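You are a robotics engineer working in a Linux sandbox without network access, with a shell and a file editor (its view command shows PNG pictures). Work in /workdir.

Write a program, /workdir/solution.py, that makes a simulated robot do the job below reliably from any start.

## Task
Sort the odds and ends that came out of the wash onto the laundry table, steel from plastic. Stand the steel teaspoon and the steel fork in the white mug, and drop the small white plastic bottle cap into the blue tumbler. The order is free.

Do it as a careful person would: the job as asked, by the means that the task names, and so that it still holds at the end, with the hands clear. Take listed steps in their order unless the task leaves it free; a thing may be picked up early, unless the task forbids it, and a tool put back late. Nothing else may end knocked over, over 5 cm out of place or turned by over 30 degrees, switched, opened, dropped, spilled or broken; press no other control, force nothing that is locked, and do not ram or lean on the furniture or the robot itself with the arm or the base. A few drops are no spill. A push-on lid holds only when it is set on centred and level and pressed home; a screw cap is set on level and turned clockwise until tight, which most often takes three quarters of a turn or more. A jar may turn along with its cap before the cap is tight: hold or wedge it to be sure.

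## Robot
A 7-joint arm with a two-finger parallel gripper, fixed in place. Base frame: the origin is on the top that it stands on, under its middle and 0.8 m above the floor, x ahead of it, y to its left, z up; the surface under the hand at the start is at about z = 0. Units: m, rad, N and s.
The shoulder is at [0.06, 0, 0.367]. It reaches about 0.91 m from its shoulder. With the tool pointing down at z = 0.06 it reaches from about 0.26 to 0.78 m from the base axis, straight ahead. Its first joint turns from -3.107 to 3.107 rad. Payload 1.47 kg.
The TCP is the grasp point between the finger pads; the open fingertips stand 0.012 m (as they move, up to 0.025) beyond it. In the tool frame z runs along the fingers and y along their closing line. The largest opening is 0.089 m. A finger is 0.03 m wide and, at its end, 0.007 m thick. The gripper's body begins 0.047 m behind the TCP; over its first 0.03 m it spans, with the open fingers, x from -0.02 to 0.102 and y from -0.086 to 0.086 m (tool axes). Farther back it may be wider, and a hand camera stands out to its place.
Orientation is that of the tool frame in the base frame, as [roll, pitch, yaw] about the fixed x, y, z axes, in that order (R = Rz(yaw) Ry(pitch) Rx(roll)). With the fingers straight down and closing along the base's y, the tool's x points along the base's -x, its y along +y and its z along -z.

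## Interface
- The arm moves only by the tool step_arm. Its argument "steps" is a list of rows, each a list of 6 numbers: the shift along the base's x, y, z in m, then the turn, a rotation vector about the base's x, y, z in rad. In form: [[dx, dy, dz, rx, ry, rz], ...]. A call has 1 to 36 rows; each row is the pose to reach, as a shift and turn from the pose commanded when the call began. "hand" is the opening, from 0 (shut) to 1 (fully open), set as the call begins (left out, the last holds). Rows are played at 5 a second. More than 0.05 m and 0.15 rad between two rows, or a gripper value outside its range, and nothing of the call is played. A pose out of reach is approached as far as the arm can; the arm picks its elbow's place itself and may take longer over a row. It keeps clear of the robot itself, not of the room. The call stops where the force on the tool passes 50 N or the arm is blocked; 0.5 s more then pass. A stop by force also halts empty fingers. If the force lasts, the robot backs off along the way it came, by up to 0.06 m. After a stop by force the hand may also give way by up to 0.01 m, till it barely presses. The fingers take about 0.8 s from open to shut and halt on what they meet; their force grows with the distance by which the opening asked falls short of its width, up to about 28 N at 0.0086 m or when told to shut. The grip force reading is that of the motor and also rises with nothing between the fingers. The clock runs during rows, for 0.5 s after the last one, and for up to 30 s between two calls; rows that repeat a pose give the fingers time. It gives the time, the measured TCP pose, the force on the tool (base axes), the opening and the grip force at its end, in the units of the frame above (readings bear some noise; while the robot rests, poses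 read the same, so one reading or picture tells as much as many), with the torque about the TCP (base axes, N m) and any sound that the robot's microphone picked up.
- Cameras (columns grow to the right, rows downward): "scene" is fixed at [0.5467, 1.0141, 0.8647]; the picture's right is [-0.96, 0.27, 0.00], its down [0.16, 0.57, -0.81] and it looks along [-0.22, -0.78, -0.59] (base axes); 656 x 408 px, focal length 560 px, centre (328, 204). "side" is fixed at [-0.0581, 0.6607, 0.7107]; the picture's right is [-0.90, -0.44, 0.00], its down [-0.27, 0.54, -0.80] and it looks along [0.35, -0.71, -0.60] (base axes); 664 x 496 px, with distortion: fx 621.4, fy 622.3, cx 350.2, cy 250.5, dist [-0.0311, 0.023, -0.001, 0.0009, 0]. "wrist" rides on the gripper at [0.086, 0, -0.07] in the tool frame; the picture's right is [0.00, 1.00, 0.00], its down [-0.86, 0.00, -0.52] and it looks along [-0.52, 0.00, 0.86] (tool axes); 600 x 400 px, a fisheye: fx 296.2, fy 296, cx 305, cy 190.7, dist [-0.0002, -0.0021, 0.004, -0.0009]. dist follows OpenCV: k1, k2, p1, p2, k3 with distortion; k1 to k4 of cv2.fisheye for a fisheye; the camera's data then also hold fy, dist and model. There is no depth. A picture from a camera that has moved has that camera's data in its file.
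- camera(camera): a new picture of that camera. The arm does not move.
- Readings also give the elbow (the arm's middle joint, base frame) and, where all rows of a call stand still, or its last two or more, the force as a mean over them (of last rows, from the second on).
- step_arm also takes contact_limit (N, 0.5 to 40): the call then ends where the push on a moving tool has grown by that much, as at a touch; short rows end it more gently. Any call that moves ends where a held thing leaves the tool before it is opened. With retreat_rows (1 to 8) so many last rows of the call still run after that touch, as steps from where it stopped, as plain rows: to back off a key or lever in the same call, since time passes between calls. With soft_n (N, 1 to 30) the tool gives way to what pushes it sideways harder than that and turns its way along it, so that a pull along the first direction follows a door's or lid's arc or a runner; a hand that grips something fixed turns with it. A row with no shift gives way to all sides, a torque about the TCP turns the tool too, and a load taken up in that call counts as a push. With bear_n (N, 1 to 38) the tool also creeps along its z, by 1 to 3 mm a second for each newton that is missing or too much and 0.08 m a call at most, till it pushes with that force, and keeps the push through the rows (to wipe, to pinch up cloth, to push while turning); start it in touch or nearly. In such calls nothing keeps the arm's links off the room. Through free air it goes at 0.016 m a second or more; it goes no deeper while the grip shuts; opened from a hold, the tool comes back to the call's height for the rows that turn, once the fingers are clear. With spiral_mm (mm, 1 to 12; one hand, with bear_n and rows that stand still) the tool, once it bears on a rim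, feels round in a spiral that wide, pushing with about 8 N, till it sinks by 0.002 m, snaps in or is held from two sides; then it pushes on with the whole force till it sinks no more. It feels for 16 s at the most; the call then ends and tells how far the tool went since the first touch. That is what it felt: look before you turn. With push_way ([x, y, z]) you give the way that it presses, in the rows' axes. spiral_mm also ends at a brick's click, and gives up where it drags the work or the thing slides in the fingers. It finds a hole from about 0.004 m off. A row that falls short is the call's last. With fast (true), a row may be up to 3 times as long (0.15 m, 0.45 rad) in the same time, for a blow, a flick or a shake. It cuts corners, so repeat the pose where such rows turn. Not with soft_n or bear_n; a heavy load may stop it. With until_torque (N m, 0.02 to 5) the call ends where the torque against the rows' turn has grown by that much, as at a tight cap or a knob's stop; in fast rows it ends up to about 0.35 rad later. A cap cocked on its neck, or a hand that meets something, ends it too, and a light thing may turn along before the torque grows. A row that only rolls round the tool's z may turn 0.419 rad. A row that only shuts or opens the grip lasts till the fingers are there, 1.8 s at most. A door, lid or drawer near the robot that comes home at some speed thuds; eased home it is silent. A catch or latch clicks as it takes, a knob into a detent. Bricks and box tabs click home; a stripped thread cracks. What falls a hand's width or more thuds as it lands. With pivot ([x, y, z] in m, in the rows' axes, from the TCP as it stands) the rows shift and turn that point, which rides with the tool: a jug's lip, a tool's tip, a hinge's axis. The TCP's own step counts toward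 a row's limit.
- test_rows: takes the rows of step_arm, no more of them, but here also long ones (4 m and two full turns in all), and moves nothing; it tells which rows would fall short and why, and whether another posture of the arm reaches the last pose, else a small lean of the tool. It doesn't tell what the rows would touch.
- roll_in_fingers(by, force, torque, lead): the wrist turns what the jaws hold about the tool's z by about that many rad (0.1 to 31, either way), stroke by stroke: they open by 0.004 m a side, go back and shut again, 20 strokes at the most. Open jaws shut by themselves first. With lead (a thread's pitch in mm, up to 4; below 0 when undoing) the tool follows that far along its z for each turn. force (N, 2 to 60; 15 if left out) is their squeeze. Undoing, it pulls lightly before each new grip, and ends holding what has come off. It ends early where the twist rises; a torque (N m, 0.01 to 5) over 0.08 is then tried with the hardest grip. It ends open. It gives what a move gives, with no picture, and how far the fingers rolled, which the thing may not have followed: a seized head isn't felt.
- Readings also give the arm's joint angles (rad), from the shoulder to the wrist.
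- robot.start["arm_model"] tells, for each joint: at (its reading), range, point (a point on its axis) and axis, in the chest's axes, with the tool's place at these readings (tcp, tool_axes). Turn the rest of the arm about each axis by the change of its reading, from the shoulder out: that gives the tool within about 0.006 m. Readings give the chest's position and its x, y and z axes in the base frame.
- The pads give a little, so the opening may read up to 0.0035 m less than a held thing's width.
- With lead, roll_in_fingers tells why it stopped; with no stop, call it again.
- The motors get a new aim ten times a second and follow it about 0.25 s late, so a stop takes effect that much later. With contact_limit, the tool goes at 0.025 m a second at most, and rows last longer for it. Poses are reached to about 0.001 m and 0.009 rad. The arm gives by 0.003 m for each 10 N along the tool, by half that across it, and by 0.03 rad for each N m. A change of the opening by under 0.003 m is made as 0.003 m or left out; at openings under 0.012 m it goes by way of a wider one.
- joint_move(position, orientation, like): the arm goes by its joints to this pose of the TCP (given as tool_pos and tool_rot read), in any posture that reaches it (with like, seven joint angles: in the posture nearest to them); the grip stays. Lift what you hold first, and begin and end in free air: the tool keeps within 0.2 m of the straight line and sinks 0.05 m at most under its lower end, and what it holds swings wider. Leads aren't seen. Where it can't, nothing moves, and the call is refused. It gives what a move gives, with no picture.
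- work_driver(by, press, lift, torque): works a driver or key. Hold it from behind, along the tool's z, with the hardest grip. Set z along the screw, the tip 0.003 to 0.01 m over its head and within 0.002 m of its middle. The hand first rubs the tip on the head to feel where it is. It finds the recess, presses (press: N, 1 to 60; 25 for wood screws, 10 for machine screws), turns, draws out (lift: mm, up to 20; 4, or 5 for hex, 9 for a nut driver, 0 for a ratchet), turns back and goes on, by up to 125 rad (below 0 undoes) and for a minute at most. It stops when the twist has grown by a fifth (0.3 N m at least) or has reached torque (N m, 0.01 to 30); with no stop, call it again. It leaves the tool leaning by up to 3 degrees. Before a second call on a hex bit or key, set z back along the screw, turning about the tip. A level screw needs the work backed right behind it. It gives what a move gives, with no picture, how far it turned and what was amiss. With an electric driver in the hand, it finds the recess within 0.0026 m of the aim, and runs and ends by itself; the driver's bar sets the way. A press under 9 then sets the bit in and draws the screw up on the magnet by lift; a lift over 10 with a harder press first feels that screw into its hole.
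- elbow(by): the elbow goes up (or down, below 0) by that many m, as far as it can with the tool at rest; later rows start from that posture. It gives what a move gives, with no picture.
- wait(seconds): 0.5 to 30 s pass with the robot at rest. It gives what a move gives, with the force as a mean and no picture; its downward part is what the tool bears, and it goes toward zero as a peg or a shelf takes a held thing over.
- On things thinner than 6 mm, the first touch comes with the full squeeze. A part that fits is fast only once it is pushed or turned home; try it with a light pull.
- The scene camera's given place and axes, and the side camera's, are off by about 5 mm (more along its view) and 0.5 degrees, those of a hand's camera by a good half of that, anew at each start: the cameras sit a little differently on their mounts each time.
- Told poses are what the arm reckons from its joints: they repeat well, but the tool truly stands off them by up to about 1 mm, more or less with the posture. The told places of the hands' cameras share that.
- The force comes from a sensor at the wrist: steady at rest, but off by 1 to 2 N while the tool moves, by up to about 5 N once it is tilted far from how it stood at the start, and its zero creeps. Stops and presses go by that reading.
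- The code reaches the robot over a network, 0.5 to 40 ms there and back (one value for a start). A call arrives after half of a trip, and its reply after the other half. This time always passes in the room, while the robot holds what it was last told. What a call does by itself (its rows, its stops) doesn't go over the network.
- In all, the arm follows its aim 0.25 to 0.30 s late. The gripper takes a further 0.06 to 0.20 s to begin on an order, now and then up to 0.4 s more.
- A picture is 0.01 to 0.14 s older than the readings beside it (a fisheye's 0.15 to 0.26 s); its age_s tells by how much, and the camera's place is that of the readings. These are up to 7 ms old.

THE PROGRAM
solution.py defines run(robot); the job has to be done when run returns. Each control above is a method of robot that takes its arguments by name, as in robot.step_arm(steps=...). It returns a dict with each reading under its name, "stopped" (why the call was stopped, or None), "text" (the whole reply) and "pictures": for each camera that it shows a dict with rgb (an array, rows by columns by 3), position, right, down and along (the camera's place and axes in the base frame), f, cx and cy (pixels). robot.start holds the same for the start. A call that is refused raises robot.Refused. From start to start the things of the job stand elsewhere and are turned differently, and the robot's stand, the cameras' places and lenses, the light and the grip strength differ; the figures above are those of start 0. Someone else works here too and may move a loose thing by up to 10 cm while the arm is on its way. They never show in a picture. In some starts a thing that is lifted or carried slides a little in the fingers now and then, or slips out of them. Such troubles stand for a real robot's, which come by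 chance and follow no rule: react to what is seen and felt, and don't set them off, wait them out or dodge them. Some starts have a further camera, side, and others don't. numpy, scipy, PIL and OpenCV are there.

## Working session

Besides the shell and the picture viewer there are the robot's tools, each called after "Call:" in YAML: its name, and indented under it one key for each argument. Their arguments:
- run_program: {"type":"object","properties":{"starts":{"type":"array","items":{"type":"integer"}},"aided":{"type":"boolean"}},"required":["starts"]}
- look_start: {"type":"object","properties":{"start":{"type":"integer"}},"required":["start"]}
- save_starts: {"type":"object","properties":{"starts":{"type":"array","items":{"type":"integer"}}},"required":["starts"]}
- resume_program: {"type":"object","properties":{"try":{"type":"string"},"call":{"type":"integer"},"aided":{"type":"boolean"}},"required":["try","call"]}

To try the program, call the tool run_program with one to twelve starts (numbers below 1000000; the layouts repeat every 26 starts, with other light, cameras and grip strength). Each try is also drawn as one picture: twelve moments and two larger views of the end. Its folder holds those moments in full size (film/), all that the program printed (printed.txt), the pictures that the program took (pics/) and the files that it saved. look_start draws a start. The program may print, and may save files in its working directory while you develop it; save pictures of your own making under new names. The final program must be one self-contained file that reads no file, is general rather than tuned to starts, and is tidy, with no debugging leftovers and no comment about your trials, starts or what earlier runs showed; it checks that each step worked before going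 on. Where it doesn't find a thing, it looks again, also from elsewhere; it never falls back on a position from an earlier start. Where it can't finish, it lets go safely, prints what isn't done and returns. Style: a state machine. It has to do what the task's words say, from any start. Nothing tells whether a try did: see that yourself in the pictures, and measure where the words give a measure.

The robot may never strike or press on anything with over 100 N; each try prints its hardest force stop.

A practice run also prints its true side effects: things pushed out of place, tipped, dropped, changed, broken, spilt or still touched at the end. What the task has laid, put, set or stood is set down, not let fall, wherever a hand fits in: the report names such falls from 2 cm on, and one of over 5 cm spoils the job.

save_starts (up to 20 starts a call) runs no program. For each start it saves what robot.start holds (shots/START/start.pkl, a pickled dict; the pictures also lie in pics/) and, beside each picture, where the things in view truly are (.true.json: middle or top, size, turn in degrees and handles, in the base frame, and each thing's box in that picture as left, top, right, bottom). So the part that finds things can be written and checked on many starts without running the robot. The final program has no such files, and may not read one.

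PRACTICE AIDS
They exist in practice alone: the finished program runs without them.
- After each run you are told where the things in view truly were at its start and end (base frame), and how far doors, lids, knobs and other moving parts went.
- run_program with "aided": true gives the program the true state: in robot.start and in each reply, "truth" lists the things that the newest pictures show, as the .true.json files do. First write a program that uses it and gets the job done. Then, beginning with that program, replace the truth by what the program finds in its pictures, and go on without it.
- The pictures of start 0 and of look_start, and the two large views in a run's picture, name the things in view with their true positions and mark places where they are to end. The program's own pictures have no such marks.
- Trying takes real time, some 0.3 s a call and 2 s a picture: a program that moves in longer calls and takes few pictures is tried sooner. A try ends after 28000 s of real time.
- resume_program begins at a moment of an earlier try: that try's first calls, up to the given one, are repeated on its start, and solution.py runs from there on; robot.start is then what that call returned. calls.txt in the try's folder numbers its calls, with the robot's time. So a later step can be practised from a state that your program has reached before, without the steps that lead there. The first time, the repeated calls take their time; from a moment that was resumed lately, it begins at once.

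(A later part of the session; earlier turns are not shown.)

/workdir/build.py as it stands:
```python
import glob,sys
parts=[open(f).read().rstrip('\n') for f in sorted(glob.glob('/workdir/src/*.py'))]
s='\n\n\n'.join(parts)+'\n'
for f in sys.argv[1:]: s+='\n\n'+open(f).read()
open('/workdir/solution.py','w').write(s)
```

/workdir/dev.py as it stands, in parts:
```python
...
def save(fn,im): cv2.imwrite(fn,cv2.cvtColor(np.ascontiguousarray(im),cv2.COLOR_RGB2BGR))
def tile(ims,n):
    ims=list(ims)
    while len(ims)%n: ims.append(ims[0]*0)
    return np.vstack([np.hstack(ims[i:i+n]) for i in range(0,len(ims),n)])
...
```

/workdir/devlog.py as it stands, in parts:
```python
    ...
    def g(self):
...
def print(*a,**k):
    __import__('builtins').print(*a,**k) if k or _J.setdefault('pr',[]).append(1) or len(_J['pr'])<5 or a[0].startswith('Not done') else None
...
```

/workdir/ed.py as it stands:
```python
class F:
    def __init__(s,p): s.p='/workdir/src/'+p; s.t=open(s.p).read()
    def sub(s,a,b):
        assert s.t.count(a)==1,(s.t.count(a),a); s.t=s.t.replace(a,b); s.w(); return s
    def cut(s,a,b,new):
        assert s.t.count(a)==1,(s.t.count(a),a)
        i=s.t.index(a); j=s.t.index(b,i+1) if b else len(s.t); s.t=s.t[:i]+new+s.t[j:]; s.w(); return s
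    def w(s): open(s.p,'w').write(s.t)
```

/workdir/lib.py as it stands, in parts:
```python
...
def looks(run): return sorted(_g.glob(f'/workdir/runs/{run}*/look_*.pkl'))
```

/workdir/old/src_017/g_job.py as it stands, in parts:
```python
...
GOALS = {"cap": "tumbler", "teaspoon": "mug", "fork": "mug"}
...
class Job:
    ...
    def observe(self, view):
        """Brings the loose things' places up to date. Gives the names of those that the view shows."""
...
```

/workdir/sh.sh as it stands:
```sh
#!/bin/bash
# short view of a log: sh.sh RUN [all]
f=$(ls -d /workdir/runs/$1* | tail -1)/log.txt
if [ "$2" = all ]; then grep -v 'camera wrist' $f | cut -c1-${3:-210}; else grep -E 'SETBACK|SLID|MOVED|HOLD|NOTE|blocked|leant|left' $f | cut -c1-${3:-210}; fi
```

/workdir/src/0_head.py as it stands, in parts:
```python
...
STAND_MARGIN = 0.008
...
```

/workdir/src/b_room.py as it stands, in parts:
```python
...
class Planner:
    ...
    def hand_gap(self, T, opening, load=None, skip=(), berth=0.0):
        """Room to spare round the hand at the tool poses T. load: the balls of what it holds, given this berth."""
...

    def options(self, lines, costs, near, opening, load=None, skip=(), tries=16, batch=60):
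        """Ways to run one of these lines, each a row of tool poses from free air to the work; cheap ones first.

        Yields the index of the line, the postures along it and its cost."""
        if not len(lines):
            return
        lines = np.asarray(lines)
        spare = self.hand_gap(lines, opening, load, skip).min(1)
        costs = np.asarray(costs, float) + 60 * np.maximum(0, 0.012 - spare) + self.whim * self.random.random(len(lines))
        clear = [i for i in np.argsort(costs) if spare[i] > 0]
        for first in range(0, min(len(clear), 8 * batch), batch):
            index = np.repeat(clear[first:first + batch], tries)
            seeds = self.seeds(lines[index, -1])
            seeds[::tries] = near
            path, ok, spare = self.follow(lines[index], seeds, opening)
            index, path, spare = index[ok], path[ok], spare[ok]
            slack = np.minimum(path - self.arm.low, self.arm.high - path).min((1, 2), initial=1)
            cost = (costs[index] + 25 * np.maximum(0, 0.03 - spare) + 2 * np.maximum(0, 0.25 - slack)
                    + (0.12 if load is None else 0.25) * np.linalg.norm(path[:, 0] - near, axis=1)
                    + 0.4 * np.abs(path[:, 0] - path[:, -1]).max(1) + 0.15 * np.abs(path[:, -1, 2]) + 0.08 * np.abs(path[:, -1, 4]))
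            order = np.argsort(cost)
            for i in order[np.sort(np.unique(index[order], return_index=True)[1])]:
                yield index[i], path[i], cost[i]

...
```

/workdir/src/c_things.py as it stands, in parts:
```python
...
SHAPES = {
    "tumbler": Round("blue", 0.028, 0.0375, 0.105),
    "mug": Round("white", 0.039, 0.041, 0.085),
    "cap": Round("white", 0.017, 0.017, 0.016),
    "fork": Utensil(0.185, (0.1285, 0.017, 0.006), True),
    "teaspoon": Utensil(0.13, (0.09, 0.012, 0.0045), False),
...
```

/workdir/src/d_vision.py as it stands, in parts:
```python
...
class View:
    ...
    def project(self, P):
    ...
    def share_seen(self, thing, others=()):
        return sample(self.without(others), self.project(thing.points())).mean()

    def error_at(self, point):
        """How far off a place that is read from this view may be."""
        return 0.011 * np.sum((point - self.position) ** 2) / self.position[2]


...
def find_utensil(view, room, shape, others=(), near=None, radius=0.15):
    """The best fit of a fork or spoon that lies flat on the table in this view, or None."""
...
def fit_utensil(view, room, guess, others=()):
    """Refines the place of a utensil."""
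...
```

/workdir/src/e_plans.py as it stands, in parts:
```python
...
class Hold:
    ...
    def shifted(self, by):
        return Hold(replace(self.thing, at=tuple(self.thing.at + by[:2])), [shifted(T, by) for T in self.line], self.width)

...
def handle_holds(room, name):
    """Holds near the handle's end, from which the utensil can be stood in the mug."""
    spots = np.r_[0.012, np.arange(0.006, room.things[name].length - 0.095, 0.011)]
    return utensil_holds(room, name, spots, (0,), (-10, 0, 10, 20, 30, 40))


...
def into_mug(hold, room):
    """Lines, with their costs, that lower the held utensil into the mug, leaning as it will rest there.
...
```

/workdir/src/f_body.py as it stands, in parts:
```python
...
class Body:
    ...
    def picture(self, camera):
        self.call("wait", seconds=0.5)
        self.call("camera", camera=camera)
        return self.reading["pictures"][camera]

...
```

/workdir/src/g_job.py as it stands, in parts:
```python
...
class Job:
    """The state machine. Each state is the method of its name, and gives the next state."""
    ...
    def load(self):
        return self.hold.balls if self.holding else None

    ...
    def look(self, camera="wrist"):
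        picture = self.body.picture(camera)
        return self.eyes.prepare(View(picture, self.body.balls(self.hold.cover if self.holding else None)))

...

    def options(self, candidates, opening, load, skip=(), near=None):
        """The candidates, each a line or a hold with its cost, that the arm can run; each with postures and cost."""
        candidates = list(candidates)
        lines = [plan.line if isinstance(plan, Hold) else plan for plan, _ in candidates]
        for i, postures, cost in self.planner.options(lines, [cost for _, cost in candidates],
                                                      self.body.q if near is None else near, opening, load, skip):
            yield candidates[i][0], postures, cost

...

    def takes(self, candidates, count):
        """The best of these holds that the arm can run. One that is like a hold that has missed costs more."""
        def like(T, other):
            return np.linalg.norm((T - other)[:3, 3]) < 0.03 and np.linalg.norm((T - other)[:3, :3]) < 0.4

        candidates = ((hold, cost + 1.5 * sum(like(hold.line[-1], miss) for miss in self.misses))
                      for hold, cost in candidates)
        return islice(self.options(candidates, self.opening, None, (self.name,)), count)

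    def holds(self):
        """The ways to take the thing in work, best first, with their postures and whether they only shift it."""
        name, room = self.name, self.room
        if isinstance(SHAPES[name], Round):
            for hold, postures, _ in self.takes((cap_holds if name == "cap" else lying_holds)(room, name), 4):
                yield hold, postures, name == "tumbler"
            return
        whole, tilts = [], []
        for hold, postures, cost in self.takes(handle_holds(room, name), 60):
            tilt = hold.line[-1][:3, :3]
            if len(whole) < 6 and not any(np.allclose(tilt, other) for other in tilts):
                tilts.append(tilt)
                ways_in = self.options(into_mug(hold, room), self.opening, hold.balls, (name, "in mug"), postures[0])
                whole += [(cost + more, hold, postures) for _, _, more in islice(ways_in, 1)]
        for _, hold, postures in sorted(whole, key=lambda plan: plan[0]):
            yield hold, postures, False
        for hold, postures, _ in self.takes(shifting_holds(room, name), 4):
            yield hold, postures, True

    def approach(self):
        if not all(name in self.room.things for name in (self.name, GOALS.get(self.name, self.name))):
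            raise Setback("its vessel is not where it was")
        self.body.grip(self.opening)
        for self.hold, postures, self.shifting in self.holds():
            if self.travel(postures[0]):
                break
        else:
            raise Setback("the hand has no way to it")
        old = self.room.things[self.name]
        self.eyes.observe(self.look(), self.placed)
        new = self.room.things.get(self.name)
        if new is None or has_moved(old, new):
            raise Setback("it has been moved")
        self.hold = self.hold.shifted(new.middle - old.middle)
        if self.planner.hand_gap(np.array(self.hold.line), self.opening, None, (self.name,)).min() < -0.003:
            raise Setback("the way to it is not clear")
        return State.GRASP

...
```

```bash
cd /workdir && cat > e1.py <<'EOF'
from ed import F
f=F('b_room.py')
f.sub('''skip=(), tries=16, batch=60):
        """Ways to run one of these lines, each a row of tool poses from free air to the work; cheap ones first.

        Yields the index of the line, the postures along it and its cost."""''','''skip=(), squeeze=0.0, tries=16, batch=60):
        """Ways to run one of these lines, each a row of tool poses from free air to the work; cheap ones first.

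        Yields the index of the line, the postures along it and its cost.
        squeeze: how much of its usual margin the hand may use up."""''')
f.sub('if spare[i] > 0]','if spare[i] > -squeeze]')
f=F('g_job.py')
f.sub('''skip=(), near=None):''','''skip=(), near=None, squeeze=0.0):''')
f.sub('''        for i, postures, cost in self.planner.options(lines, [cost for _, cost in candidates],
                                                      self.body.q if near is None else near, opening, load, skip):
''','''        costs, near = [cost for _, cost in candidates], self.body.q if near is None else near
        for i, postures, cost in self.planner.options(lines, costs, near, opening, load, skip, squeeze):
''')
f.sub('def takes(self, candidates, count):','def takes(self, candidates, count, squeeze=0.0):')
f.sub('''self.opening, None, (self.name,)), count)''','''self.opening, None, (self.name,), squeeze=squeeze), count)''')
f.cut('    def holds(self):','    def approach(self):','''    def holds(self):
        """The ways to take the thing in work, best first, with their postures and whether they only shift it."""
        name, room = self.name, self.room
        whole, tilts = [], []
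        for hold, postures, cost in self.takes(handle_holds(room, name), 60) if GOALS.get(name) == "mug" else ():
            tilt = hold.line[-1][:3, :3]
            if len(whole) < 6 and not any(np.allclose(tilt, other) for other in tilts):
                tilts.append(tilt)
                ways_in = self.options(into_mug(hold, room), self.opening, hold.balls, (name, "in mug"), postures[0])
                whole += [(cost + more, hold, postures) for _, _, more in islice(ways_in, 1)]
        for _, hold, postures in sorted(whole, key=lambda plan: plan[0]):
            yield hold, postures, False
        others = list({"cap": cap_holds, "tumbler": lying_holds}.get(name, shifting_holds)(room, name))
        for squeeze in (0.0, STAND_MARGIN):
            for hold, postures, _ in self.takes(others, 4, squeeze):
                yield hold, postures, name != "cap"

''')
f.sub('''        self.hold = self.hold.shifted(new.middle - old.middle)
        if self.planner.hand_gap(np.array(self.hold.line), self.opening, None, (self.name,)).min() < -0.003:
''','''        self.hold = self.hold.shifted(new.middle - old.middle)
        if self.planner.hand_gap(np.array(self.hold.line), self.opening, None, (self.name,)).min() < planned - 0.003:
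''')
f.sub('''        old = self.room.things[self.name]
        self.eyes.observe(self.look(), self.placed)
''','''        old = self.room.things[self.name]
        planned = self.planner.hand_gap(np.array(self.hold.line), self.opening, None, (self.name,)).min(initial=0)
        self.eyes.observe(self.look(), self.placed)
''')
EOF
python e1.py; sed -i 's/squeeze=0.0/daring=0.0/g; s/squeeze=squeeze/daring=daring/; s/skip, squeeze)/skip, daring)/; s/for squeeze in/for daring in/; s/4, squeeze)/4, daring)/; s/> -squeeze/> -daring/; s/squeeze: how much/daring: how much/' src/b_room.py src/g_job.py; grep -n "squeeze\|daring" src/*.py; ./sh.sh 030_start23 all 170 | grep -n -E "STATE|SETBACK|MOVED" | tail -60 | head -40; cat runs/030_start23/calls.txt | sed -n 95,135p | cut -c1-100
```

```text
src/b_room.py:160:    def options(self, lines, costs, near, opening, load=None, skip=(), daring=0.0, tries=16, batch=60):
src/b_room.py:164:        daring: how much of its usual margin the hand may use up."""
src/b_room.py:170:        clear = [i for i in np.argsort(costs) if spare[i] > -daring]
src/g_job.py:129:    def options(self, candidates, opening, load, skip=(), near=None, daring=0.0):
src/g_job.py:134:        for i, postures, cost in self.planner.options(lines, costs, near, opening, load, skip, daring):
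src/g_job.py:159:    def squeeze(self):
src/g_job.py:170:        return self.body.width < self.squeeze + 0.001
src/g_job.py:270:    def takes(self, candidates, count, daring=0.0):
src/g_job.py:277:        return islice(self.options(candidates, self.opening, None, (self.name,), daring=daring), count)
src/g_job.py:292:        for daring in (0.0, STAND_MARGIN):
src/g_job.py:293:            for hold, postures, _ in self.takes(others, 4, daring):
src/g_job.py:326:        self.body.grip(self.squeeze)
151:STATE aim teaspoon [359s]
156:STATE inspect teaspoon [368s]
163:SETBACK teaspoon inspect the teaspoon is not where it was
164:STATE recover teaspoon [386s]
165:STATE choose teaspoon [386s]
166:STATE search teaspoon [386s]
170:STATE aim teaspoon [395s]
174:STATE inspect teaspoon [403s]
180:STATE approach teaspoon [415s]
182:SETBACK teaspoon approach the hand has no way to it
183:STATE recover teaspoon [416s]
184:STATE choose teaspoon [416s]
185:STATE search teaspoon [416s]
186:STATE aim teaspoon [416s]
190:STATE inspect teaspoon [422s]
193:STATE approach teaspoon [428s]
195:SETBACK teaspoon approach the hand has no way to it
196:STATE recover teaspoon [430s]
197:STATE choose teaspoon [430s]
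198:STATE search teaspoon [430s]
199:STATE aim teaspoon [430s]
205:STATE inspect teaspoon [439s]
209:STATE approach teaspoon [448s]
211:SETBACK teaspoon approach the hand has no way to it
212:STATE recover teaspoon [449s]
213:STATE choose teaspoon [449s]
214:STATE search teaspoon [449s]
215:STATE aim teaspoon [449s]
220:STATE inspect teaspoon [458s]
225:STATE approach teaspoon [467s]
227:SETBACK teaspoon approach the hand has no way to it
228:STATE recover teaspoon [469s]
229:STATE choose teaspoon [469s]
230:STATE search teaspoon [469s]
231:STATE aim teaspoon [469s]
237:STATE inspect teaspoon [478s]
245:SETBACK teaspoon inspect the teaspoon is not where it was
246:STATE recover teaspoon [496s]
247:STATE choose teaspoon [496s]
248:STATE search teaspoon [496s]
95 133.3 s camera
96 134.5 s step_arm
97 135.5 s wait
98 138.2 s step_arm
99 140.0 s joint_move
100 141.0 s wait
101 141.0 s camera
102 144.5 s joint_move
103 145.5 s wait
104 145.5 s camera
105 148.4 s joint_move
106 150.1 s joint_move
107 151.1 s wait
108 151.1 s camera
109 152.3 s step_arm
110 155.0 s joint_move
111 156.6 s joint_move
112 158.3 s joint_move
113 159.3 s wait
114 159.3 s camera
115 165.0 s step_arm
116 166.5 s step_arm
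117 167.8 s step_arm
118 169.1 s step_arm
119 170.4 s step_arm
120 171.5 s wait
121 171.5 s camera
122 172.9 s step_arm
123 174.4 s step_arm
124 177.3 s step_arm
125 179.1 s joint_move
126 180.7 s joint_move
127 181.7 s wait
128 181.7 s camera
129 184.1 s wait
130 184.1 s camera
131 186.0 s wait
132 186.0 s camera
133 188.7 s joint_move
134 189.7 s wait
135 189.7 s camera
```

```bash
cd /workdir && grep -n -B3 -A3 -E "MOVED teaspoon" runs/030_start23/log.txt | cut -c1-170 | head -40; grep -n -A6 "STATE approach teaspoon" runs/030_start23/log.txt | cut -c1-200 | head -30; cat probe.py; cat > probe2.py <<'EOF'
def run(robot):
    job=Job(robot); job.lifted={'cap','fork'}; job.run()
EOF
python build.py devlog.py probe2.py
```

```text
134-   OBS tumb 1.00 e=3 d=0.6 | *teas 0.86 e=3 d=1.5 dy=-0 | mug 0.90 e=3 d=2.0 ears4 0.4s [ 0.9  1.2 -3.  -4.3  2.1  0.1] wall 0.396 -90.0 tray 0.010 0.142
135-   HOLD pitch -15B w=0.0120 shift=True spine=[-0.0531 -0.      0.041   0.0724 -0.      0.0074]
136-STATE grasp teaspoon [288s]
137:   MOVED teaspoon [0.092, -0.195, 0.002] -> [0.091, -0.103, 0.002] -119.0 0
138-  115 step_arm  cl=3.5 t=165.0 p=[ 0.094  -0.1906  0.0348] f=[-0.6 -0.8  0.1] m=[ 0.08 -0.09  0.01] w=0.0332 g=0.0   
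139-  116 step_arm  cl=2.5 t=166.5 p=[ 0.0936 -0.1907  0.0286] f=[-0.8 -1.2  0.1] m=[ 0.14 -0.11  0.02] w=0.0332 g=0.1   
140-  117 step_arm  cl= t=167.8 p=[ 0.0934 -0.1908  0.0287] f=[-0.7 -1.1  0.2] m=[ 0.12 -0.11  0.02] w=0.0332 g=0.2   
128:STATE approach teaspoon [275s]
129-  109 step_arm 0.3707865168539326 cl= t=152.3 p=[ 0.1389 -0.2213  0.155 ] f=[-0.1 -0.5  0.6] m=[ 0.03 -0.04 -0.04] w=0.0332 g=0.2   
130-  110 joint_move  cl= t=155.0 p=[ 0.1237 -0.2048  0.1554] f=[-0.2 -0.7  0.3] m=[ 0.07 -0.03 -0.03] w=0.0332 g=0.1 dq=0.05  
131-  111 joint_move  cl= t=156.6 p=[ 0.1099 -0.1953  0.1521] f=[-0.2 -0.9  0. ] m=[ 0.11 -0.03  0.  ] w=0.0332 g=0.1 dq=0.06  
132-  112 joint_move  cl= t=158.3 p=[ 0.0933 -0.1918  0.1461] f=[-0.4 -0.8  0. ] m=[ 0.09 -0.05  0.02] w=0.0332 g=0.1 dq=0.05  
133-  114 camera wrist cl= t=159.3 p=[ 0.0934 -0.1918  0.1461] f=[-0.4 -0.8  0.1] m=[ 0.09 -0.05  0.02] w=0.0332 g=0.1   
134-   OBS tumb 1.00 e=3 d=0.6 | *teas 0.86 e=3 d=1.5 dy=-0 | mug 0.90 e=3 d=2.0 ears4 0.4s [ 0.9  1.2 -3.  -4.3  2.1  0.1] wall 0.396 -90.0 tray 0.010 0.142
--
210:STATE approach teaspoon [415s]
211-  173 step_arm 0.3707865168539326 cl= t=240.3 p=[ 0.1203 -0.1537  0.1529] f=[-0.4 -1.1  0.6] m=[ 0.09 -0.07 -0.04] w=0.0328 g=0.0   
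212-SETBACK teaspoon approach the hand has no way to it
213-STATE recover teaspoon [416s]
214-STATE choose teaspoon [416s]
215-STATE search teaspoon [416s]
216-STATE aim teaspoon [416s]
--
225:STATE approach teaspoon [428s]
226-  180 step_arm 0.3707865168539326 cl= t=249.3 p=[ 0.1194 -0.1554  0.1526] f=[-0.4 -1.1  0.6] m=[ 0.08 -0.07 -0.04] w=0.0328 g=0.0   
227-SETBACK teaspoon approach the hand has no way to it
228-STATE recover teaspoon [430s]
229-STATE choose teaspoon [430s]
230-STATE search teaspoon [430s]
231-STATE aim teaspoon [430s]
--
243:STATE approach teaspoon [448s]
244-  190 step_arm 0.3707865168539326 cl= t=263.8 p=[ 0.1205 -0.1553  0.1533] f=[-0.4 -1.4  0.7] m=[ 0.12 -0.07 -0.04] w=0.0328 g=0.0   
245-SETBACK teaspoon approach the hand has no way to it
246-STATE recover teaspoon [449s]
247-STATE choose teaspoon [449s]
248-STATE search teaspoon [449s]
_carry=Job.carry
def _pc(self):
    if self.name in('fork','teaspoon') and self.name not in _J.setdefault('dropped',set()) and self.room.things['tumbler'].sightings and not _J.get('lying'):
        _J['dropped'].add(self.name)
        if self.name=='fork': self.body.move([shifted(self.body.tool,0.1*UP)])
        self.body.grip(self.opening); self.holding=False; self.body.call('wait',seconds=1)
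        return State.CHOOSE
    return _carry(self)
Job.carry=_pc
def upright_on_table(hold, room):
    _J['lying']=True
    load, tumbler = hold.balls, hold.thing
    middle = np.r_[tumbler.at - heading(tumbler.lying)[:2] * tumbler.height / 2, 0]
    ring = heading(tumbler.lying + np.arange(6) * np.pi / 3)
    for shift in np.vstack([np.zeros(3), 0.01 * ring, 0.03 * ring]):
        if room.on_table(middle + shift, tumbler.rim):
            for way in np.radians(np.arange(0, 360, 20)):
                yield approach(hold.pose_for(middle + shift, way), hold.width, UP, load), 70 * np.linalg.norm(shift)
_choose=Job.choose
def _ch(self):
    if _J.get('lying'): return None
    self.placed.add('cap') if self.room.things['tumbler'].lying is None else None
    return _choose(self)
Job.choose=_ch
Job.review=lambda self: None
```

Call:
resume_program:
  try: "030_start23"
  call: 124
  aided: true

```text
start 23: the program crashed; ended at 177 s after 0 calls; force stops 0; side effects: none; picture: runs/031_start23/film.png
truly, at the start (base frame, m): teaspoon middle [0.092, -0.195, 0.002], turned -118.0 degrees; fork middle [0.296, -0.222, 0.002], turned 51.0 degrees; bottle cap middle [0.046, -0.312, 0.008], turned -22.0 degrees; plastic tumbler middle [0.256, 0.062, 0.053], turned 125.0 degrees; laundry window casement middle [0.083, -0.499, 0.692], turned to 0.0 degrees (shut 0.0, open 70.0); clothes peg middle [-0.046, -0.363, 0.009], turned -177.0 degrees; peg jaw middle [-0.046, -0.354, 0.009], turned to -0.0 degrees (shut 0.0, open 18.0); peg jaw middle [-0.046, -0.331, 0.009], turned to -0.0 degrees (shut 0.0, open 18.0); clothes peg middle [-0.046, -0.322, 0.009], turned -3.0 degrees; peg jaw middle [-0.046, -0.3, 0.009], turned to -0.0 degrees (shut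 0.0, open 18.0); clothes peg middle [-0.046, -0.291, 0.009], turned 4.0 degrees; clothes peg middle [-0.046, -0.27, 0.009], turned -176.0 degrees; peg jaw middle [-0.046, -0.261, 0.009], turned to -0.0 degrees (shut 0.0, open 18.0)
truly, at the end (base frame, m): teaspoon middle [0.091, -0.103, 0.002], turned -119.0 degrees; mug top [0.482, -0.354, 0.004], turned 152.0 degrees; fork middle [0.457, -0.364, 0.077], turned 24.0 degrees; bottle cap middle [0.263, 0.061, 0.012], turned 3.0 degrees; plastic tumbler middle [0.256, 0.062, 0.053], turned 125.0 degrees; clothes peg middle [-0.046, -0.198, 0.009], turned 3.0 degrees; peg jaw middle [-0.046, -0.207, 0.009], turned to -0.0 degrees (shut 0.0, open 18.0); clothes peg middle [-0.046, -0.177, 0.009], turned -177.0 degrees; peg jaw middle [-0.046, -0.168, 0.009], turned to -0.0 degrees (shut 0.0, open 18.0); clothes peg middle [-0.046, -0.229, 0.009], turned 3.0 degrees; peg jaw middle [-0.046, -0.238, 0.009], turned to -0.0 degrees (shut 0.0, open 18.0); peg jaw middle [-0.046, -0.261, 0.009], turned to -0.0 degrees (shut 0.0, open 18.0); clothes peg middle [-0.046, -0.27, 0.009], turned -176.0 degrees; clothes peg middle [-0.046, -0.291, 0.009], turned 4.0 degrees; peg jaw middle [-0.046, -0.3, 0.009], turned to -0.0 degrees (shut 0.0, open 18.0); clothes peg middle [-0.046, -0.322, 0.009], turned -3.0 degrees
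truly, parts that move: laundry window casement turns from 0 (shut) to 70 (open) degrees: 0 at the start, 0 to 0 on the way, 0 at the end; peg jaw turns from 0 (shut) to 18 (open) degrees: -0 at the start, -0 to -0 on the way, -0 at the end; peg jaw turns from 0 (shut) to 18 (open) degrees: -0 at the start, -0 to -0 on the way, -0 at the end; peg jaw turns from 0 (shut) to 18 (open) degrees: -0 at the start, -0 to -0 on the way, -0 at the end; peg jaw turns from 0 (shut) to 18 (open) degrees: -0 at the start, -0 to -0 on the way, -0 at the end; peg jaw turns from 0 (shut) to 18 (open) degrees: -0 at the start, -0 to -0 on the way, -0 at the end; peg jaw turns from 0 (shut) to 18 (open) degrees: -0 at the start, -0 to -0 on the way, -0 at the end; peg jaw turns from 0 (shut) to 18 (open) degrees: -0 at the start, -0 to -0 on the way, -0 at the end
Traceback (most recent call last):
  File "solution.py", line 2072, in run
    job=Job(robot); job.lifted={'cap','fork'}; job.run()
                                               ~~~~~~~^^
  File "solution.py", line 1620, in run
    state = getattr(self, state.name.lower())()
  File "solution.py", line 2055, in g
    try: r=f(self)
           ~^^^^^^
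  File "solution.py", line 1770, in start
    angle, distance, votes = find_wall(views)
                             ~~~~~~~~~^^^^^^^
  File "solution.py", line 741, in find_wall
    angle, distance = near or best(np.radians(np.arange(-180, 180, 2.0)), np.arange(0.25, 0.7, 0.01), 0.02)[:2]
                              ~~~~^^^^^^^^^^^^^^^^^^^^^^^^^^^^^^^^^^^^^^^^^^^^^^^^^^^^^^^^^^^^^^^^^^^^^^^^^
  File "solution.py", line 738, in best
    i, j = np.unravel_index(cv2.GaussianBlur(votes, (3, 3), 0).argmax(), votes.shape)
                                                                         ^^^^^^^^^^^
AttributeError: 'int' object has no attribute 'shape'
```

```bash
cd /workdir && cat > probe2.py <<'EOF'
def run(robot):
    job=Job(robot); job.lifted=set(LIFTED); job.start_pictures={}
    for c in ('scene','side','wrist'):
        try: job.start_pictures[c]=job.body.picture(c)
        except Setback: pass
    job.run()
LIFTED=('cap','fork')
EOF
python build.py devlog.py probe2.py
```

```text
(no output)
```

Call:
resume_program:
  try: "030_start23"
  call: 124
  aided: true

```text
start 23: the program ran to its end; ended at 633 s after 312 calls; force stops 0; side effects: none; picture: runs/032_start23/film.png
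truly, at the start (base frame, m): teaspoon middle [0.092, -0.195, 0.002], turned -118.0 degrees; fork middle [0.296, -0.222, 0.002], turned 51.0 degrees; bottle cap middle [0.046, -0.312, 0.008], turned -22.0 degrees; plastic tumbler middle [0.256, 0.062, 0.053], turned 125.0 degrees; laundry window casement middle [0.083, -0.499, 0.692], turned to 0.0 degrees (shut 0.0, open 70.0); clothes peg middle [-0.046, -0.363, 0.009], turned -177.0 degrees; peg jaw middle [-0.046, -0.354, 0.009], turned to -0.0 degrees (shut 0.0, open 18.0); peg jaw middle [-0.046, -0.331, 0.009], turned to -0.0 degrees (shut 0.0, open 18.0); clothes peg middle [-0.046, -0.322, 0.009], turned -3.0 degrees; peg jaw middle [-0.046, -0.3, 0.009], turned to -0.0 degrees (shut 0.0, open 18.0); clothes peg middle [-0.046, -0.291, 0.009], turned 4.0 degrees; clothes peg middle [-0.046, -0.27, 0.009], turned -176.0 degrees; peg jaw middle [-0.046, -0.261, 0.009], turned to -0.0 degrees (shut 0.0, open 18.0)
truly, at the end (base frame, m): teaspoon middle [0.091, -0.103, 0.002], turned -119.0 degrees; fork middle [0.457, -0.364, 0.077], turned 24.0 degrees; plastic tumbler middle [0.256, 0.062, 0.053], turned 125.0 degrees; enamel mug middle [0.469, -0.347, 0.043], turned 152.0 degrees
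truly, parts that move: laundry window casement turns from 0 (shut) to 70 (open) degrees: 0 at the start, 0 to 0 on the way, 0 at the end; peg jaw turns from 0 (shut) to 18 (open) degrees: -0 at the start, -0 to -0 on the way, -0 at the end; peg jaw turns from 0 (shut) to 18 (open) degrees: -0 at the start, -0 to -0 on the way, -0 at the end; peg jaw turns from 0 (shut) to 18 (open) degrees: -0 at the start, -0 to -0 on the way, -0 at the end; peg jaw turns from 0 (shut) to 18 (open) degrees: -0 at the start, -0 to -0 on the way, -0 at the end; peg jaw turns from 0 (shut) to 18 (open) degrees: -0 at the start, -0 to -0 on the way, -0 at the end; peg jaw turns from 0 (shut) to 18 (open) degrees: -0 at the start, -0 to -0 on the way, -0 at the end; peg jaw turns from 0 (shut) to 18 (open) degrees: -0 at the start, -0 to -0 on the way, -0 at the end
teaspoon, inspect: the teaspoon is not where it was
teaspoon, inspect: the teaspoon is not where it was
teaspoon, search: the teaspoon is nowhere to be seen
teaspoon, search: the teaspoon is nowhere to be seen
Not done: the teaspoon was not seen to be in the mug.
```

```bash
cd /workdir && grep -E "STATE (search|inspect|approach|aim)|SETBACK|OBS|NOTE" runs/032_start23/log.txt | cut -c1-150 | head -70; cat t9.py
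```

```text
   OBS *tumb 0.71 e=16 d=32.8 | *teas 0.82 e=5 d=4.9 dy=0 2.9s [0. 0. 0. 0. 0. 0.] wall 0.406 -89.0 tray 0.060 0.145
   OBS tumb 0.71 e=16 d=32.8 | teas 0.82 e=5 d=4.9 dy=0 | *mug 0.92 e=12 [ 0.4841 -0.3589] 1.5s [0. 0. 0. 0. 0. 0.] wall 0.406 -89.0 tray 0.060 0.145
   OBS tumb 0.71 e=16 d=32.8 | teas 0.82 e=5 d=4.9 dy=0 | *mug 0.92 e=12 [ 0.4841 -0.3589] 1.8s [0. 0. 0. 0. 0. 0.] wall 0.406 -89.0 tray 0.060 0.145
   OBS tumb 0.71 e=16 d=32.8 | teas 0.82 e=5 d=4.9 dy=0 | *mug 0.94 e=5 d=6.5 ears8 1.7s [0. 0. 0. 0. 0. 0.] wall 0.406 -89.0 tray 0.060 0.143
   OBS tumb 0.71 e=16 d=39.4 | teas 0.82 e=5 d=6.6 dy=0 | *mug 0.95 e=6 d=4.4 ears6 2.0s [ 0.5  1.4  0.2 -1.1  1.   0. ] wall 0.394 -90.0 tray 0.060 0
STATE search cap [40s]
   OBS *tumb 0.82 e=4 d=3.7 | teas 0.82 e=5 d=6.6 dy=0 | mug 0.95 e=6 d=4.4 ears6 2.2s [ 0.5  1.4  0.2 -1.1  1.   0. ] wall 0.394 -90.0 tray 0.060 0.1
   OBS tumb 0.82 e=4 d=3.7 | teas 0.82 e=5 d=6.6 dy=0 | mug 0.95 e=6 d=4.4 ears6 1.4s [ 0.5  1.4  0.2 -1.1  1.   0. ] wall 0.394 -90.0 tray 0.060 0.14
   OBS tumb 0.82 e=4 d=3.7 | teas 0.82 e=5 d=6.6 dy=0 | mug 0.95 e=6 d=4.4 ears6 1.8s [ 0.5  1.4  0.2 -1.1  1.   0. ] wall 0.394 -90.0 tray 0.060 0.14
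   OBS *tumb 0.82 e=4 d=3.0 | teas 0.82 e=5 d=7.0 dy=0 | mug 0.95 e=6 d=4.3 ears6 1.7s [ 0.8  1.7  0.2 -1.1  0.6  0.8] wall 0.394 -90.0 tray 0.060 0.1
   OBS tumb 0.82 e=4 d=3.0 | teas 0.82 e=5 d=7.0 dy=0 | mug 0.95 e=6 d=4.3 ears6 1.5s [ 0.8  1.7  0.2 -1.1  0.6  0.8] wall 0.394 -90.0 tray 0.060 0.14
   OBS tumb 0.82 e=4 d=3.0 | teas 0.82 e=5 d=7.0 dy=0 | mug 0.95 e=6 d=4.3 ears6 1.9s [ 0.8  1.7  0.2 -1.1  0.6  0.8] wall 0.394 -90.0 tray 0.060 0.14
   OBS tumb 0.82 e=4 d=2.7 | teas 0.82 e=5 d=6.1 dy=0 | *mug 0.90 e=3 d=3.3 ears4 1.9s [ 1.3  1.3 -0.5 -0.7  0.2  0.2] wall 0.394 -90.0 tray 0.060 0.1
   OBS tumb 0.82 e=4 d=2.7 | teas 0.82 e=5 d=6.1 dy=0 | mug 0.90 e=3 d=3.3 ears4 1.4s [ 1.3  1.3 -0.5 -0.7  0.2  0.2] wall 0.394 -90.0 tray 0.060 0.14
   OBS tumb 0.82 e=4 d=2.7 | teas 0.82 e=5 d=6.1 dy=0 | mug 0.90 e=3 d=3.3 ears4 2.3s [ 1.3  1.3 -0.5 -0.7  0.2  0.2] wall 0.394 -90.0 tray 0.060 0.14
   OBS tumb 0.82 e=4 d=2.7 | mug 0.90 e=3 d=3.3 ears4 3.0s [ 1.3  1.3 -0.5 -0.7  0.2  0.2] wall 0.394 -90.0 tray 0.060 0.143
   OBS tumb 0.82 e=4 d=2.7 | mug 0.90 e=3 d=3.3 ears4 3.2s [ 1.3  1.3 -0.5 -0.7  0.2  0.2] wall 0.394 -90.0 tray 0.060 0.143
   OBS tumb 0.82 e=4 d=2.7 | mug 0.90 e=3 d=3.3 ears4 3.5s [ 1.3  1.3 -0.5 -0.7  0.2  0.2] wall 0.394 -90.0 tray 0.060 0.143
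   OBS *tumb 0.95 e=4 d=0.5 | mug 0.90 e=3 d=2.4 ears4 3.2s [ 0.4  1.2 -1.6 -1.   1.2  0.5] wall 0.394 -90.0 tray 0.060 0.143
   OBS tumb 0.95 e=4 d=0.5 | mug 0.90 e=3 d=2.4 ears4 3.1s [ 0.4  1.2 -1.6 -1.   1.2  0.5] wall 0.394 -90.0 tray 0.060 0.143
   OBS tumb 0.95 e=4 d=0.5 | mug 0.90 e=3 d=2.4 ears4 | *teas 0.74 e=66 d=22.5 dy=-1 3.7s [ 0.4  1.2 -1.6 -1.   1.2  0.5] wall 0.394 -90.0 tray 0.060 
   OBS *tumb 0.95 e=4 d=0.3 | mug 0.90 e=3 d=2.4 ears4 | teas 0.74 e=66 d=22.5 dy=-1 3.4s [ 0.5  1.2 -1.7 -1.1  1.2  0.3] wall 0.394 -90.0 tray 0.060 
   OBS tumb 0.95 e=4 d=0.3 | mug 0.90 e=3 d=2.4 ears4 | teas 0.74 e=66 d=22.5 dy=-1 2.5s [ 0.5  1.2 -1.7 -1.1  1.2  0.3] wall 0.394 -90.0 tray 0.060 0
   OBS tumb 0.95 e=4 d=0.3 | mug 0.90 e=3 d=2.4 ears4 | teas 0.74 e=66 d=22.5 dy=-1 2.7s [ 0.5  1.2 -1.7 -1.1  1.2  0.3] wall 0.394 -90.0 tray 0.060 0
   OBS tumb 0.95 e=4 d=0.3 | mug 0.90 e=3 d=2.4 ears4 | teas 0.74 e=66 d=22.5 dy=-1 2.4s [ 0.5  1.2 -1.7 -1.1  1.2  0.3] wall 0.396 -89.8 tray 0.060 0
   OBS tumb 0.95 e=4 d=0.3 | mug 0.90 e=3 d=2.4 ears4 | teas 0.74 e=66 d=22.5 dy=-1 2.5s [ 0.5  1.2 -1.7 -1.1  1.2  0.3] wall 0.396 -89.8 tray 0.060 0
   OBS tumb 0.95 e=4 d=0.3 | mug 0.90 e=3 d=2.4 ears4 | teas 0.74 e=66 d=22.5 dy=-1 3.1s [ 0.5  1.2 -1.7 -1.1  1.2  0.3] wall 0.396 -89.8 tray 0.060 0
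   OBS *tumb 1.00 e=3 d=0.4 | mug 0.90 e=3 d=2.4 ears4 | teas 0.74 e=66 d=22.5 dy=-1 3.4s [ 0.6  1.2 -1.6 -1.   1.1  0.7] wall 0.396 -90.0 tray 0.060 
   NOTE floor 1.66
STATE search fork [221s]
   OBS tumb 1.00 e=3 d=0.4 | mug 0.90 e=3 d=2.4 ears4 | *teas 0.74 e=6 d=0.6 dy=-1 2.5s [ 0.6  1.2 -1.6 -1.   1.1  0.7] wall 0.396 -90.0 tray 0.060 0.
   OBS tumb 1.00 e=3 d=0.4 | mug 0.90 e=3 d=2.4 ears4 | teas 0.74 e=6 d=0.6 dy=-1 1.5s [ 0.6  1.2 -1.6 -1.   1.1  0.7] wall 0.396 -90.0 tray 0.060 0.1
   OBS tumb 1.00 e=3 d=0.4 | mug 0.90 e=3 d=2.4 ears4 | teas 0.74 e=6 d=0.6 dy=-1 1.6s [ 0.6  1.2 -1.6 -1.   1.1  0.7] wall 0.396 -90.0 tray 0.060 0.1
   OBS tumb 1.00 e=3 d=0.4 | mug 0.90 e=3 d=2.4 ears4 | teas 0.74 e=6 d=0.6 dy=-1 2.2s [ 0.6  1.2 -1.6 -1.   1.1  0.7] wall 0.396 -90.0 tray 0.060 0.1
   OBS tumb 1.00 e=3 d=0.4 | mug 0.90 e=3 d=2.4 ears4 | teas 0.74 e=6 d=0.6 dy=-1 1.6s [ 0.6  1.2 -1.6 -1.   1.1  0.7] wall 0.396 -90.0 tray 0.060 0.1
   OBS tumb 1.00 e=3 d=0.4 | mug 0.90 e=3 d=2.4 ears4 | teas 0.74 e=6 d=0.6 dy=-1 1.6s [ 0.6  1.2 -1.6 -1.   1.1  0.7] wall 0.396 -90.0 tray 0.060 0.1
   OBS *tumb 1.00 e=3 d=0.4 | mug 0.90 e=3 d=2.5 ears4 | teas 0.74 e=6 d=0.6 dy=-1 2.1s [ 0.6  1.2 -1.5 -1.   1.   0.7] wall 0.396 -90.0 tray 0.060 0.
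   OBS tumb 1.00 e=3 d=0.4 | mug 0.90 e=3 d=2.5 ears4 | teas 0.74 e=6 d=0.6 dy=-1 1.7s [ 0.6  1.2 -1.5 -1.   1.   0.7] wall 0.396 -90.0 tray 0.060 0.1
   OBS tumb 1.00 e=3 d=0.4 | mug 0.90 e=3 d=2.5 ears4 | teas 0.74 e=6 d=0.6 dy=-1 1.7s [ 0.6  1.2 -1.5 -1.   1.   0.7] wall 0.396 -90.0 tray 0.060 0.1
   OBS *tumb 1.00 e=3 d=0.4 | *mug 0.87 e=3 d=2.3 ears4 | teas 0.74 e=6 d=0.7 dy=-1 2.2s [ 0.7  1.2 -1.6 -1.   0.9  0.8] wall 0.396 -90.0 tray 0.060 0
   OBS tumb 1.00 e=3 d=0.4 | mug 0.87 e=3 d=2.3 ears4 | teas 0.74 e=6 d=0.7 dy=-1 1.7s [ 0.7  1.2 -1.6 -1.   0.9  0.8] wall 0.396 -90.0 tray 0.060 0.1
   OBS tumb 1.00 e=3 d=0.4 | mug 0.87 e=3 d=2.3 ears4 | teas 0.74 e=6 d=0.7 dy=-1 1.7s [ 0.7  1.2 -1.6 -1.   0.9  0.8] wall 0.396 -90.0 tray 0.060 0.1
   OBS tumb 1.00 e=3 d=0.4 | mug 0.87 e=3 d=2.3 ears4 3.5s [ 0.7  1.2 -1.6 -1.   0.9  0.8] wall 0.396 -90.0 tray 0.060 0.144
   OBS tumb 1.00 e=3 d=0.4 | mug 0.87 e=3 d=2.3 ears4 2.7s [ 0.7  1.2 -1.6 -1.   0.9  0.8] wall 0.396 -90.0 tray 0.060 0.144
   OBS tumb 1.00 e=3 d=0.4 | mug 0.87 e=3 d=2.3 ears4 2.6s [ 0.7  1.2 -1.6 -1.   0.9  0.8] wall 0.396 -90.0 tray 0.060 0.144
   OBS *tumb 0.76 e=3 d=0.3 | mug 0.87 e=3 d=2.3 ears4 3.0s [ 0.7  1.2 -1.6 -1.   0.9  0.8] wall 0.398 -89.8 tray 0.060 0.143
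   OBS tumb 0.76 e=3 d=0.3 | mug 0.87 e=3 d=2.3 ears4 2.7s [ 0.7  1.2 -1.6 -1.   0.9  0.8] wall 0.398 -89.8 tray 0.060 0.143
   OBS tumb 0.76 e=3 d=0.3 | mug 0.87 e=3 d=2.3 ears4 2.6s [ 0.7  1.2 -1.6 -1.   0.9  0.8] wall 0.398 -89.8 tray 0.060 0.143
   OBS tumb 0.76 e=3 d=0.5 | *mug 0.87 e=3 d=2.2 ears4 2.9s [ 0.7  1.5 -1.7 -0.8  0.8  0.9] wall 0.396 -90.0 tray 0.060 0.143
   OBS tumb 0.76 e=3 d=0.5 | mug 0.87 e=3 d=2.2 ears4 2.7s [ 0.7  1.5 -1.7 -0.8  0.8  0.9] wall 0.396 -90.0 tray 0.060 0.143
   OBS tumb 0.76 e=3 d=0.5 | mug 0.87 e=3 d=2.2 ears4 2.6s [ 0.7  1.5 -1.7 -0.8  0.8  0.9] wall 0.396 -90.0 tray 0.060 0.143
   OBS tumb 0.76 e=3 d=0.5 | mug 0.87 e=3 d=2.2 ears4 | *teas 0.78 e=8 d=349.6 dy=31 2.7s [ 0.7  1.5 -1.7 -0.8  0.8  0.9] wall 0.396 -90.0 tray 0.060 
   OBS tumb 0.76 e=3 d=0.5 | mug 0.87 e=3 d=2.2 ears4 | teas 0.78 e=8 d=349.6 dy=31 1.3s [ 0.7  1.5 -1.7 -0.8  0.8  0.9] wall 0.396 -90.0 tray 0.060 0
   OBS tumb 0.76 e=3 d=0.5 | mug 0.87 e=3 d=2.2 ears4 | teas 0.78 e=8 d=349.6 dy=31 1.4s [ 0.7  1.5 -1.7 -0.8  0.8  0.9] wall 0.396 -90.0 tray 0.060 0
   OBS tumb 0.76 e=3 d=0.9 | *mug 0.72 e=3 d=1.7 ears2 | teas 0.78 e=8 d=350.2 dy=31 2.2s [ 0.6  2.  -2.2 -0.6  0.5  0.1] wall 0.396 -90.0 tray 0.060 
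   NOTE standing fork 0.58 lean 36 true lean 39 z 0.077 d=[2.1627 2.3226 3.5074]
STATE search teaspoon [411s]
STATE aim teaspoon [411s]
   OBS tumb 0.76 e=3 d=1.0 | *mug 0.72 e=3 d=1.6 ears2 | teas 0.78 e=8 d=350.3 dy=31 0.5s [ 0.5  2.1 -2.3 -0.6  0.5  0.1] wall 0.398 -89.8 tray 0.060 
   NOTE standing fork 0.57 lean 36 true lean 39 z 0.077 d=[1.5209 1.8429 3.44  ]
STATE inspect teaspoon [419s]
   OBS tumb 0.76 e=3 d=1.0 | mug 0.72 e=3 d=1.6 ears2 1.7s [ 0.5  2.1 -2.3 -0.6  0.5  0.1] wall 0.398 -89.8 tray 0.060 0.143
SETBACK teaspoon inspect the teaspoon is not where it was
STATE search teaspoon [427s]
   OBS tumb 0.76 e=3 d=1.0 | mug 0.72 e=3 d=1.6 ears2 1.1s [ 0.5  2.1 -2.3 -0.6  0.5  0.1] wall 0.398 -89.8 tray 0.060 0.143
   OBS tumb 0.76 e=3 d=1.0 | mug 0.72 e=3 d=1.6 ears2 1.1s [ 0.5  2.1 -2.3 -0.6  0.5  0.1] wall 0.398 -89.8 tray 0.060 0.143
   OBS tumb 0.76 e=3 d=1.0 | mug 0.72 e=3 d=1.6 ears2 1.0s [ 0.5  2.1 -2.3 -0.6  0.5  0.1] wall 0.398 -89.8 tray 0.060 0.143
   OBS *tumb 0.76 e=3 d=0.6 | mug 0.72 e=3 d=1.6 ears2 1.4s [ 0.7  2.1 -2.4 -0.5  0.   0.1] wall 0.398 -89.8 tray 0.060 0.143
   OBS tumb 0.76 e=3 d=0.6 | mug 0.72 e=3 d=1.6 ears2 1.1s [ 0.7  2.1 -2.4 -0.5  0.   0.1] wall 0.398 -89.8 tray 0.060 0.143
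   OBS tumb 0.76 e=3 d=0.6 | mug 0.72 e=3 d=1.6 ears2 1.0s [ 0.7  2.1 -2.4 -0.5  0.   0.1] wall 0.398 -89.8 tray 0.060 0.143
from lib import *
import sys
ims=[]
for a in sys.argv[1:]:
    run,ns=a.split(':'); L=looks(run)
    for fn in (L[slice(*map(int,ns.split('-')))] if '-' in ns else [f for f in L if int(f[-7:-4]) in map(int,ns.split(','))]):
        v,room,d=look(fn); im=(v.rgb*(0.6+0.4*v.open[...,None])).astype(np.uint8); im=cv2.resize(im,(600,400))
        cv2.putText(im,run[-7:]+' '+fn[-7:-4]+' '+str(d['state'])+' '+str(d['name']),(5,20),0,0.6,(255,255,0),2); ims.append(im)
im=tile(ims,3 if len(ims)>4 else 2)
save('pics/a.png',im if im.shape[1]<1500 else cv2.resize(im,None,fx=0.8,fy=0.8,interpolation=cv2.INTER_AREA))
```

```bash
cd /workdir && cat > t32.py <<'EOF'
from lib import *
import sys
ims=[]; true=replace(SHAPES['teaspoon'],at=(0.091,-0.103),yaw=np.radians(-119))
for fn in looks('030_start23')[-45:]+looks('032'):
    d=pickle.load(open(fn,'rb'))
    if d['camera']!='wrist' or (fn.count('030') and int(fn[-7:-4])<124): continue
    v,room,d=look(fn); room.tray[1,0]=0.01; s=v.share_seen(true)
    if s<0.3 or v.error_at(true.middle)>0.008: continue
    f=fit_utensil(v,room,true); g=find_utensil(v,room,SHAPES['teaspoon'])
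    print(fn[14:],'seen %.2f fit %.2f global %.2f d=%.0f'%(s,f.score,g.score,1000*np.linalg.norm(g.middle-true.middle)))
    c=v.project(true.middle).round().astype(int); im=np.pad((v.rgb*(0.6+0.4*v.open[...,None])).astype(np.uint8),((100,100),(100,100),(0,0)))[c[1]:c[1]+200,c[0]:c[0]+200].copy()
    cv2.putText(im,'%.2f %.2f'%(s,f.score),(5,15),0,0.5,(255,255,0),1); ims.append(im)
save('pics/a.png',tile(ims[:24],6))
EOF
OMP_NUM_THREADS=1 python t32.py
```

```text
030_start23/look_128.pkl seen 0.50 fit 0.71 global 0.71 d=3
030_start23/look_135.pkl seen 0.31 fit 0.49 global 0.70 d=342Traceback (most recent call last):
  File "/workdir/t32.py", line 12, in <module>
    cv2.putText(im,'%.2f %.2f'%(s,f.score),(5,15),0,0.5,(255,255,0),1); ims.append(im)
    ~~~~~~~~~~~^^^^^^^^^^^^^^^^^^^^^^^^^^^^^^^^^^^^^^^^^^^^^^^^^^^^^^^
cv2.error: OpenCV(4.12.0) :-1: error: (-5:Bad argument) in function 'putText'
> Overload resolution failed:
>  - Layout of the output array img is incompatible with cv::Mat
>  - Expected Ptr<cv::UMat> for argument 'img'
```

View /workdir/pics/a.png

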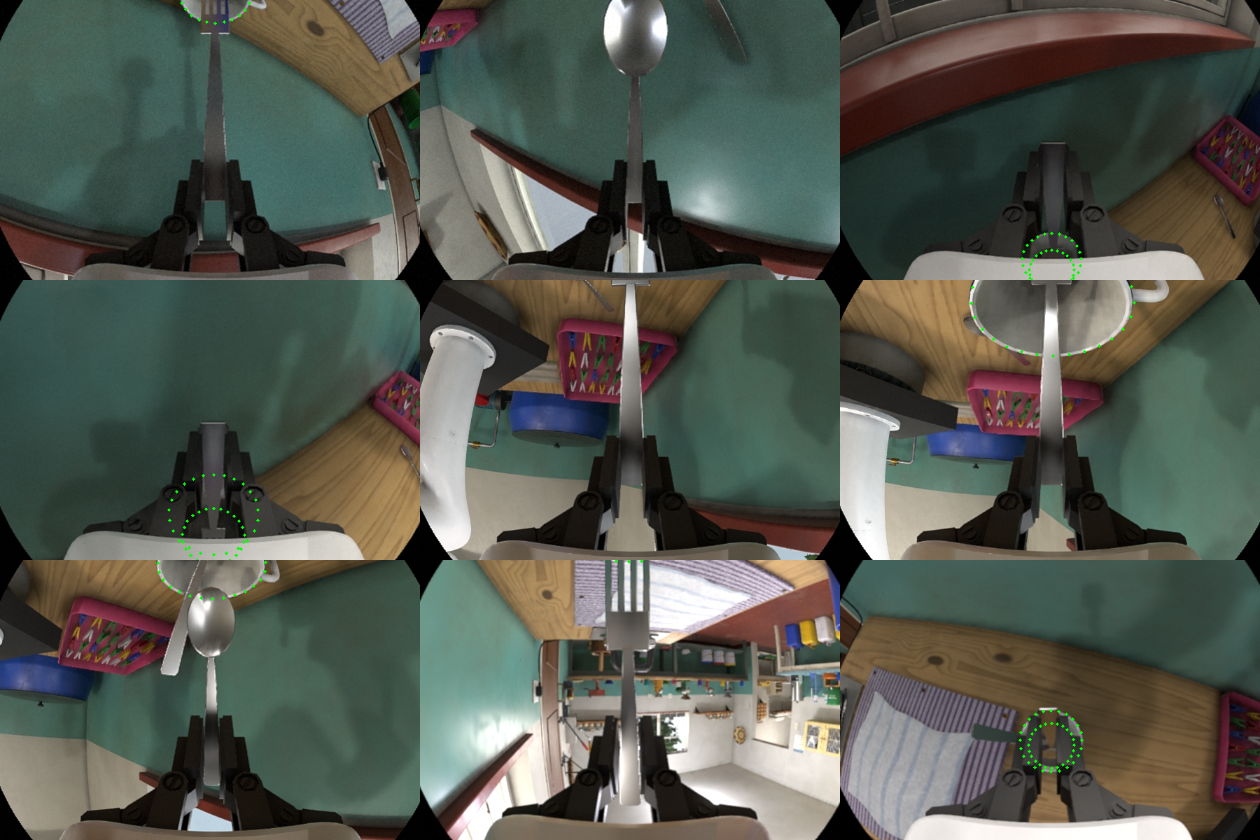

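```bash
cd /workdir && sed -i 's/c=v.project(true.middle).round().astype(int);/c=v.project(true.middle).round().astype(int).clip(0,(599,399));/; s/s<0.3/s<0.4/' t32.py && OMP_NUM_THREADS=1 python t32.py
```

```text
030_start23/look_128.pkl seen 0.50 fit 0.71 global 0.71 d=3
030_start23/look_140.pkl seen 0.62 fit 0.77 global 0.68 d=18
030_start23/look_147.pkl seen 1.00 fit 0.75 global 0.76 d=345
030_start23/look_155.pkl seen 0.79 fit 0.80 global 0.80 d=2
030_start23/look_159.pkl seen 1.00 fit 0.55 global 0.72 d=247
030_start23/look_163.pkl seen 0.68 fit 0.75 global 0.75 d=2
030_start23/look_172.pkl seen 0.83 fit 0.76 global 0.77 d=1
030_start23/look_179.pkl seen 0.83 fit 0.76 global 0.76 d=1
030_start23/look_189.pkl seen 0.83 fit 0.76 global 0.76 d=1
030_start23/look_199.pkl seen 0.83 fit 0.77 global 0.77 d=1
030_start23/look_210.pkl seen 0.75 fit 0.82 global 0.82 d=4
030_start23/look_214.pkl seen 1.00 fit 0.55 global 0.72 d=245
030_start23/look_218.pkl seen 0.67 fit 0.74 global 0.74 d=2
030_start23/look_226.pkl seen 0.83 fit 0.77 global 0.77 d=1
030_start23/look_235.pkl seen 0.75 fit 0.84 global 0.84 d=2
030_start23/look_238.pkl seen 1.00 fit 0.63 global 0.64 d=0
030_start23/look_244.pkl seen 0.67 fit 0.75 global 0.75 d=2
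030_start23/look_253.pkl seen 0.83 fit 0.75 global 0.75 d=1
030_start23/look_259.pkl seen 0.49 fit 0.71 global 0.69 d=692
030_start23/look_261.pkl seen 0.49 fit 0.71 global 0.72 d=1
032_start23/look_011.pkl seen 0.75 fit 0.78 global 0.78 d=3
032_start23/look_017.pkl seen 0.50 fit 0.71 global 0.71 d=2
032_start23/look_027.pkl seen 0.58 fit 0.77 global 0.77 d=1
032_start23/look_041.pkl seen 1.00 fit 0.68 global 0.69 d=166
032_start23/look_072.pkl seen 0.83 fit 0.79 global 0.79 d=1
032_start23/look_086.pkl seen 0.58 fit 0.77 global 0.77 d=1
032_start23/look_100.pkl seen 1.00 fit 0.71 global 0.68 d=164
032_start23/look_107.pkl seen 0.83 fit 0.62 global 0.62 d=2
032_start23/look_137.pkl seen 1.00 fit 0.69 global 0.68 d=740
032_start23/look_151.pkl seen 0.58 fit 0.77 global 0.77 d=1
032_start23/look_165.pkl seen 1.00 fit 0.73 global 0.72 d=344
032_start23/look_172.pkl seen 0.83 fit 0.59 global 0.63 d=371
032_start23/look_198.pkl seen 1.00 fit 0.69 global 0.70 d=737
032_start23/look_212.pkl seen 0.58 fit 0.77 global 0.64 d=18
032_start23/look_226.pkl seen 1.00 fit 0.70 global 0.71 d=1
032_start23/look_233.pkl seen 0.42 fit 0.26 global 0.71 d=346
032_start23/look_254.pkl seen 1.00 fit 0.71 global 0.55 d=710
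032_start23/look_268.pkl seen 0.58 fit 0.78 global 0.62 d=168
032_start23/look_282.pkl seen 1.00 fit 0.70 global 0.70 d=2
032_start23/look_310.pkl seen 0.83 fit 0.79 global 0.79 d=1
032_start23/look_312.pkl seen 0.83 fit 0.78 global 0.78 d=1
```

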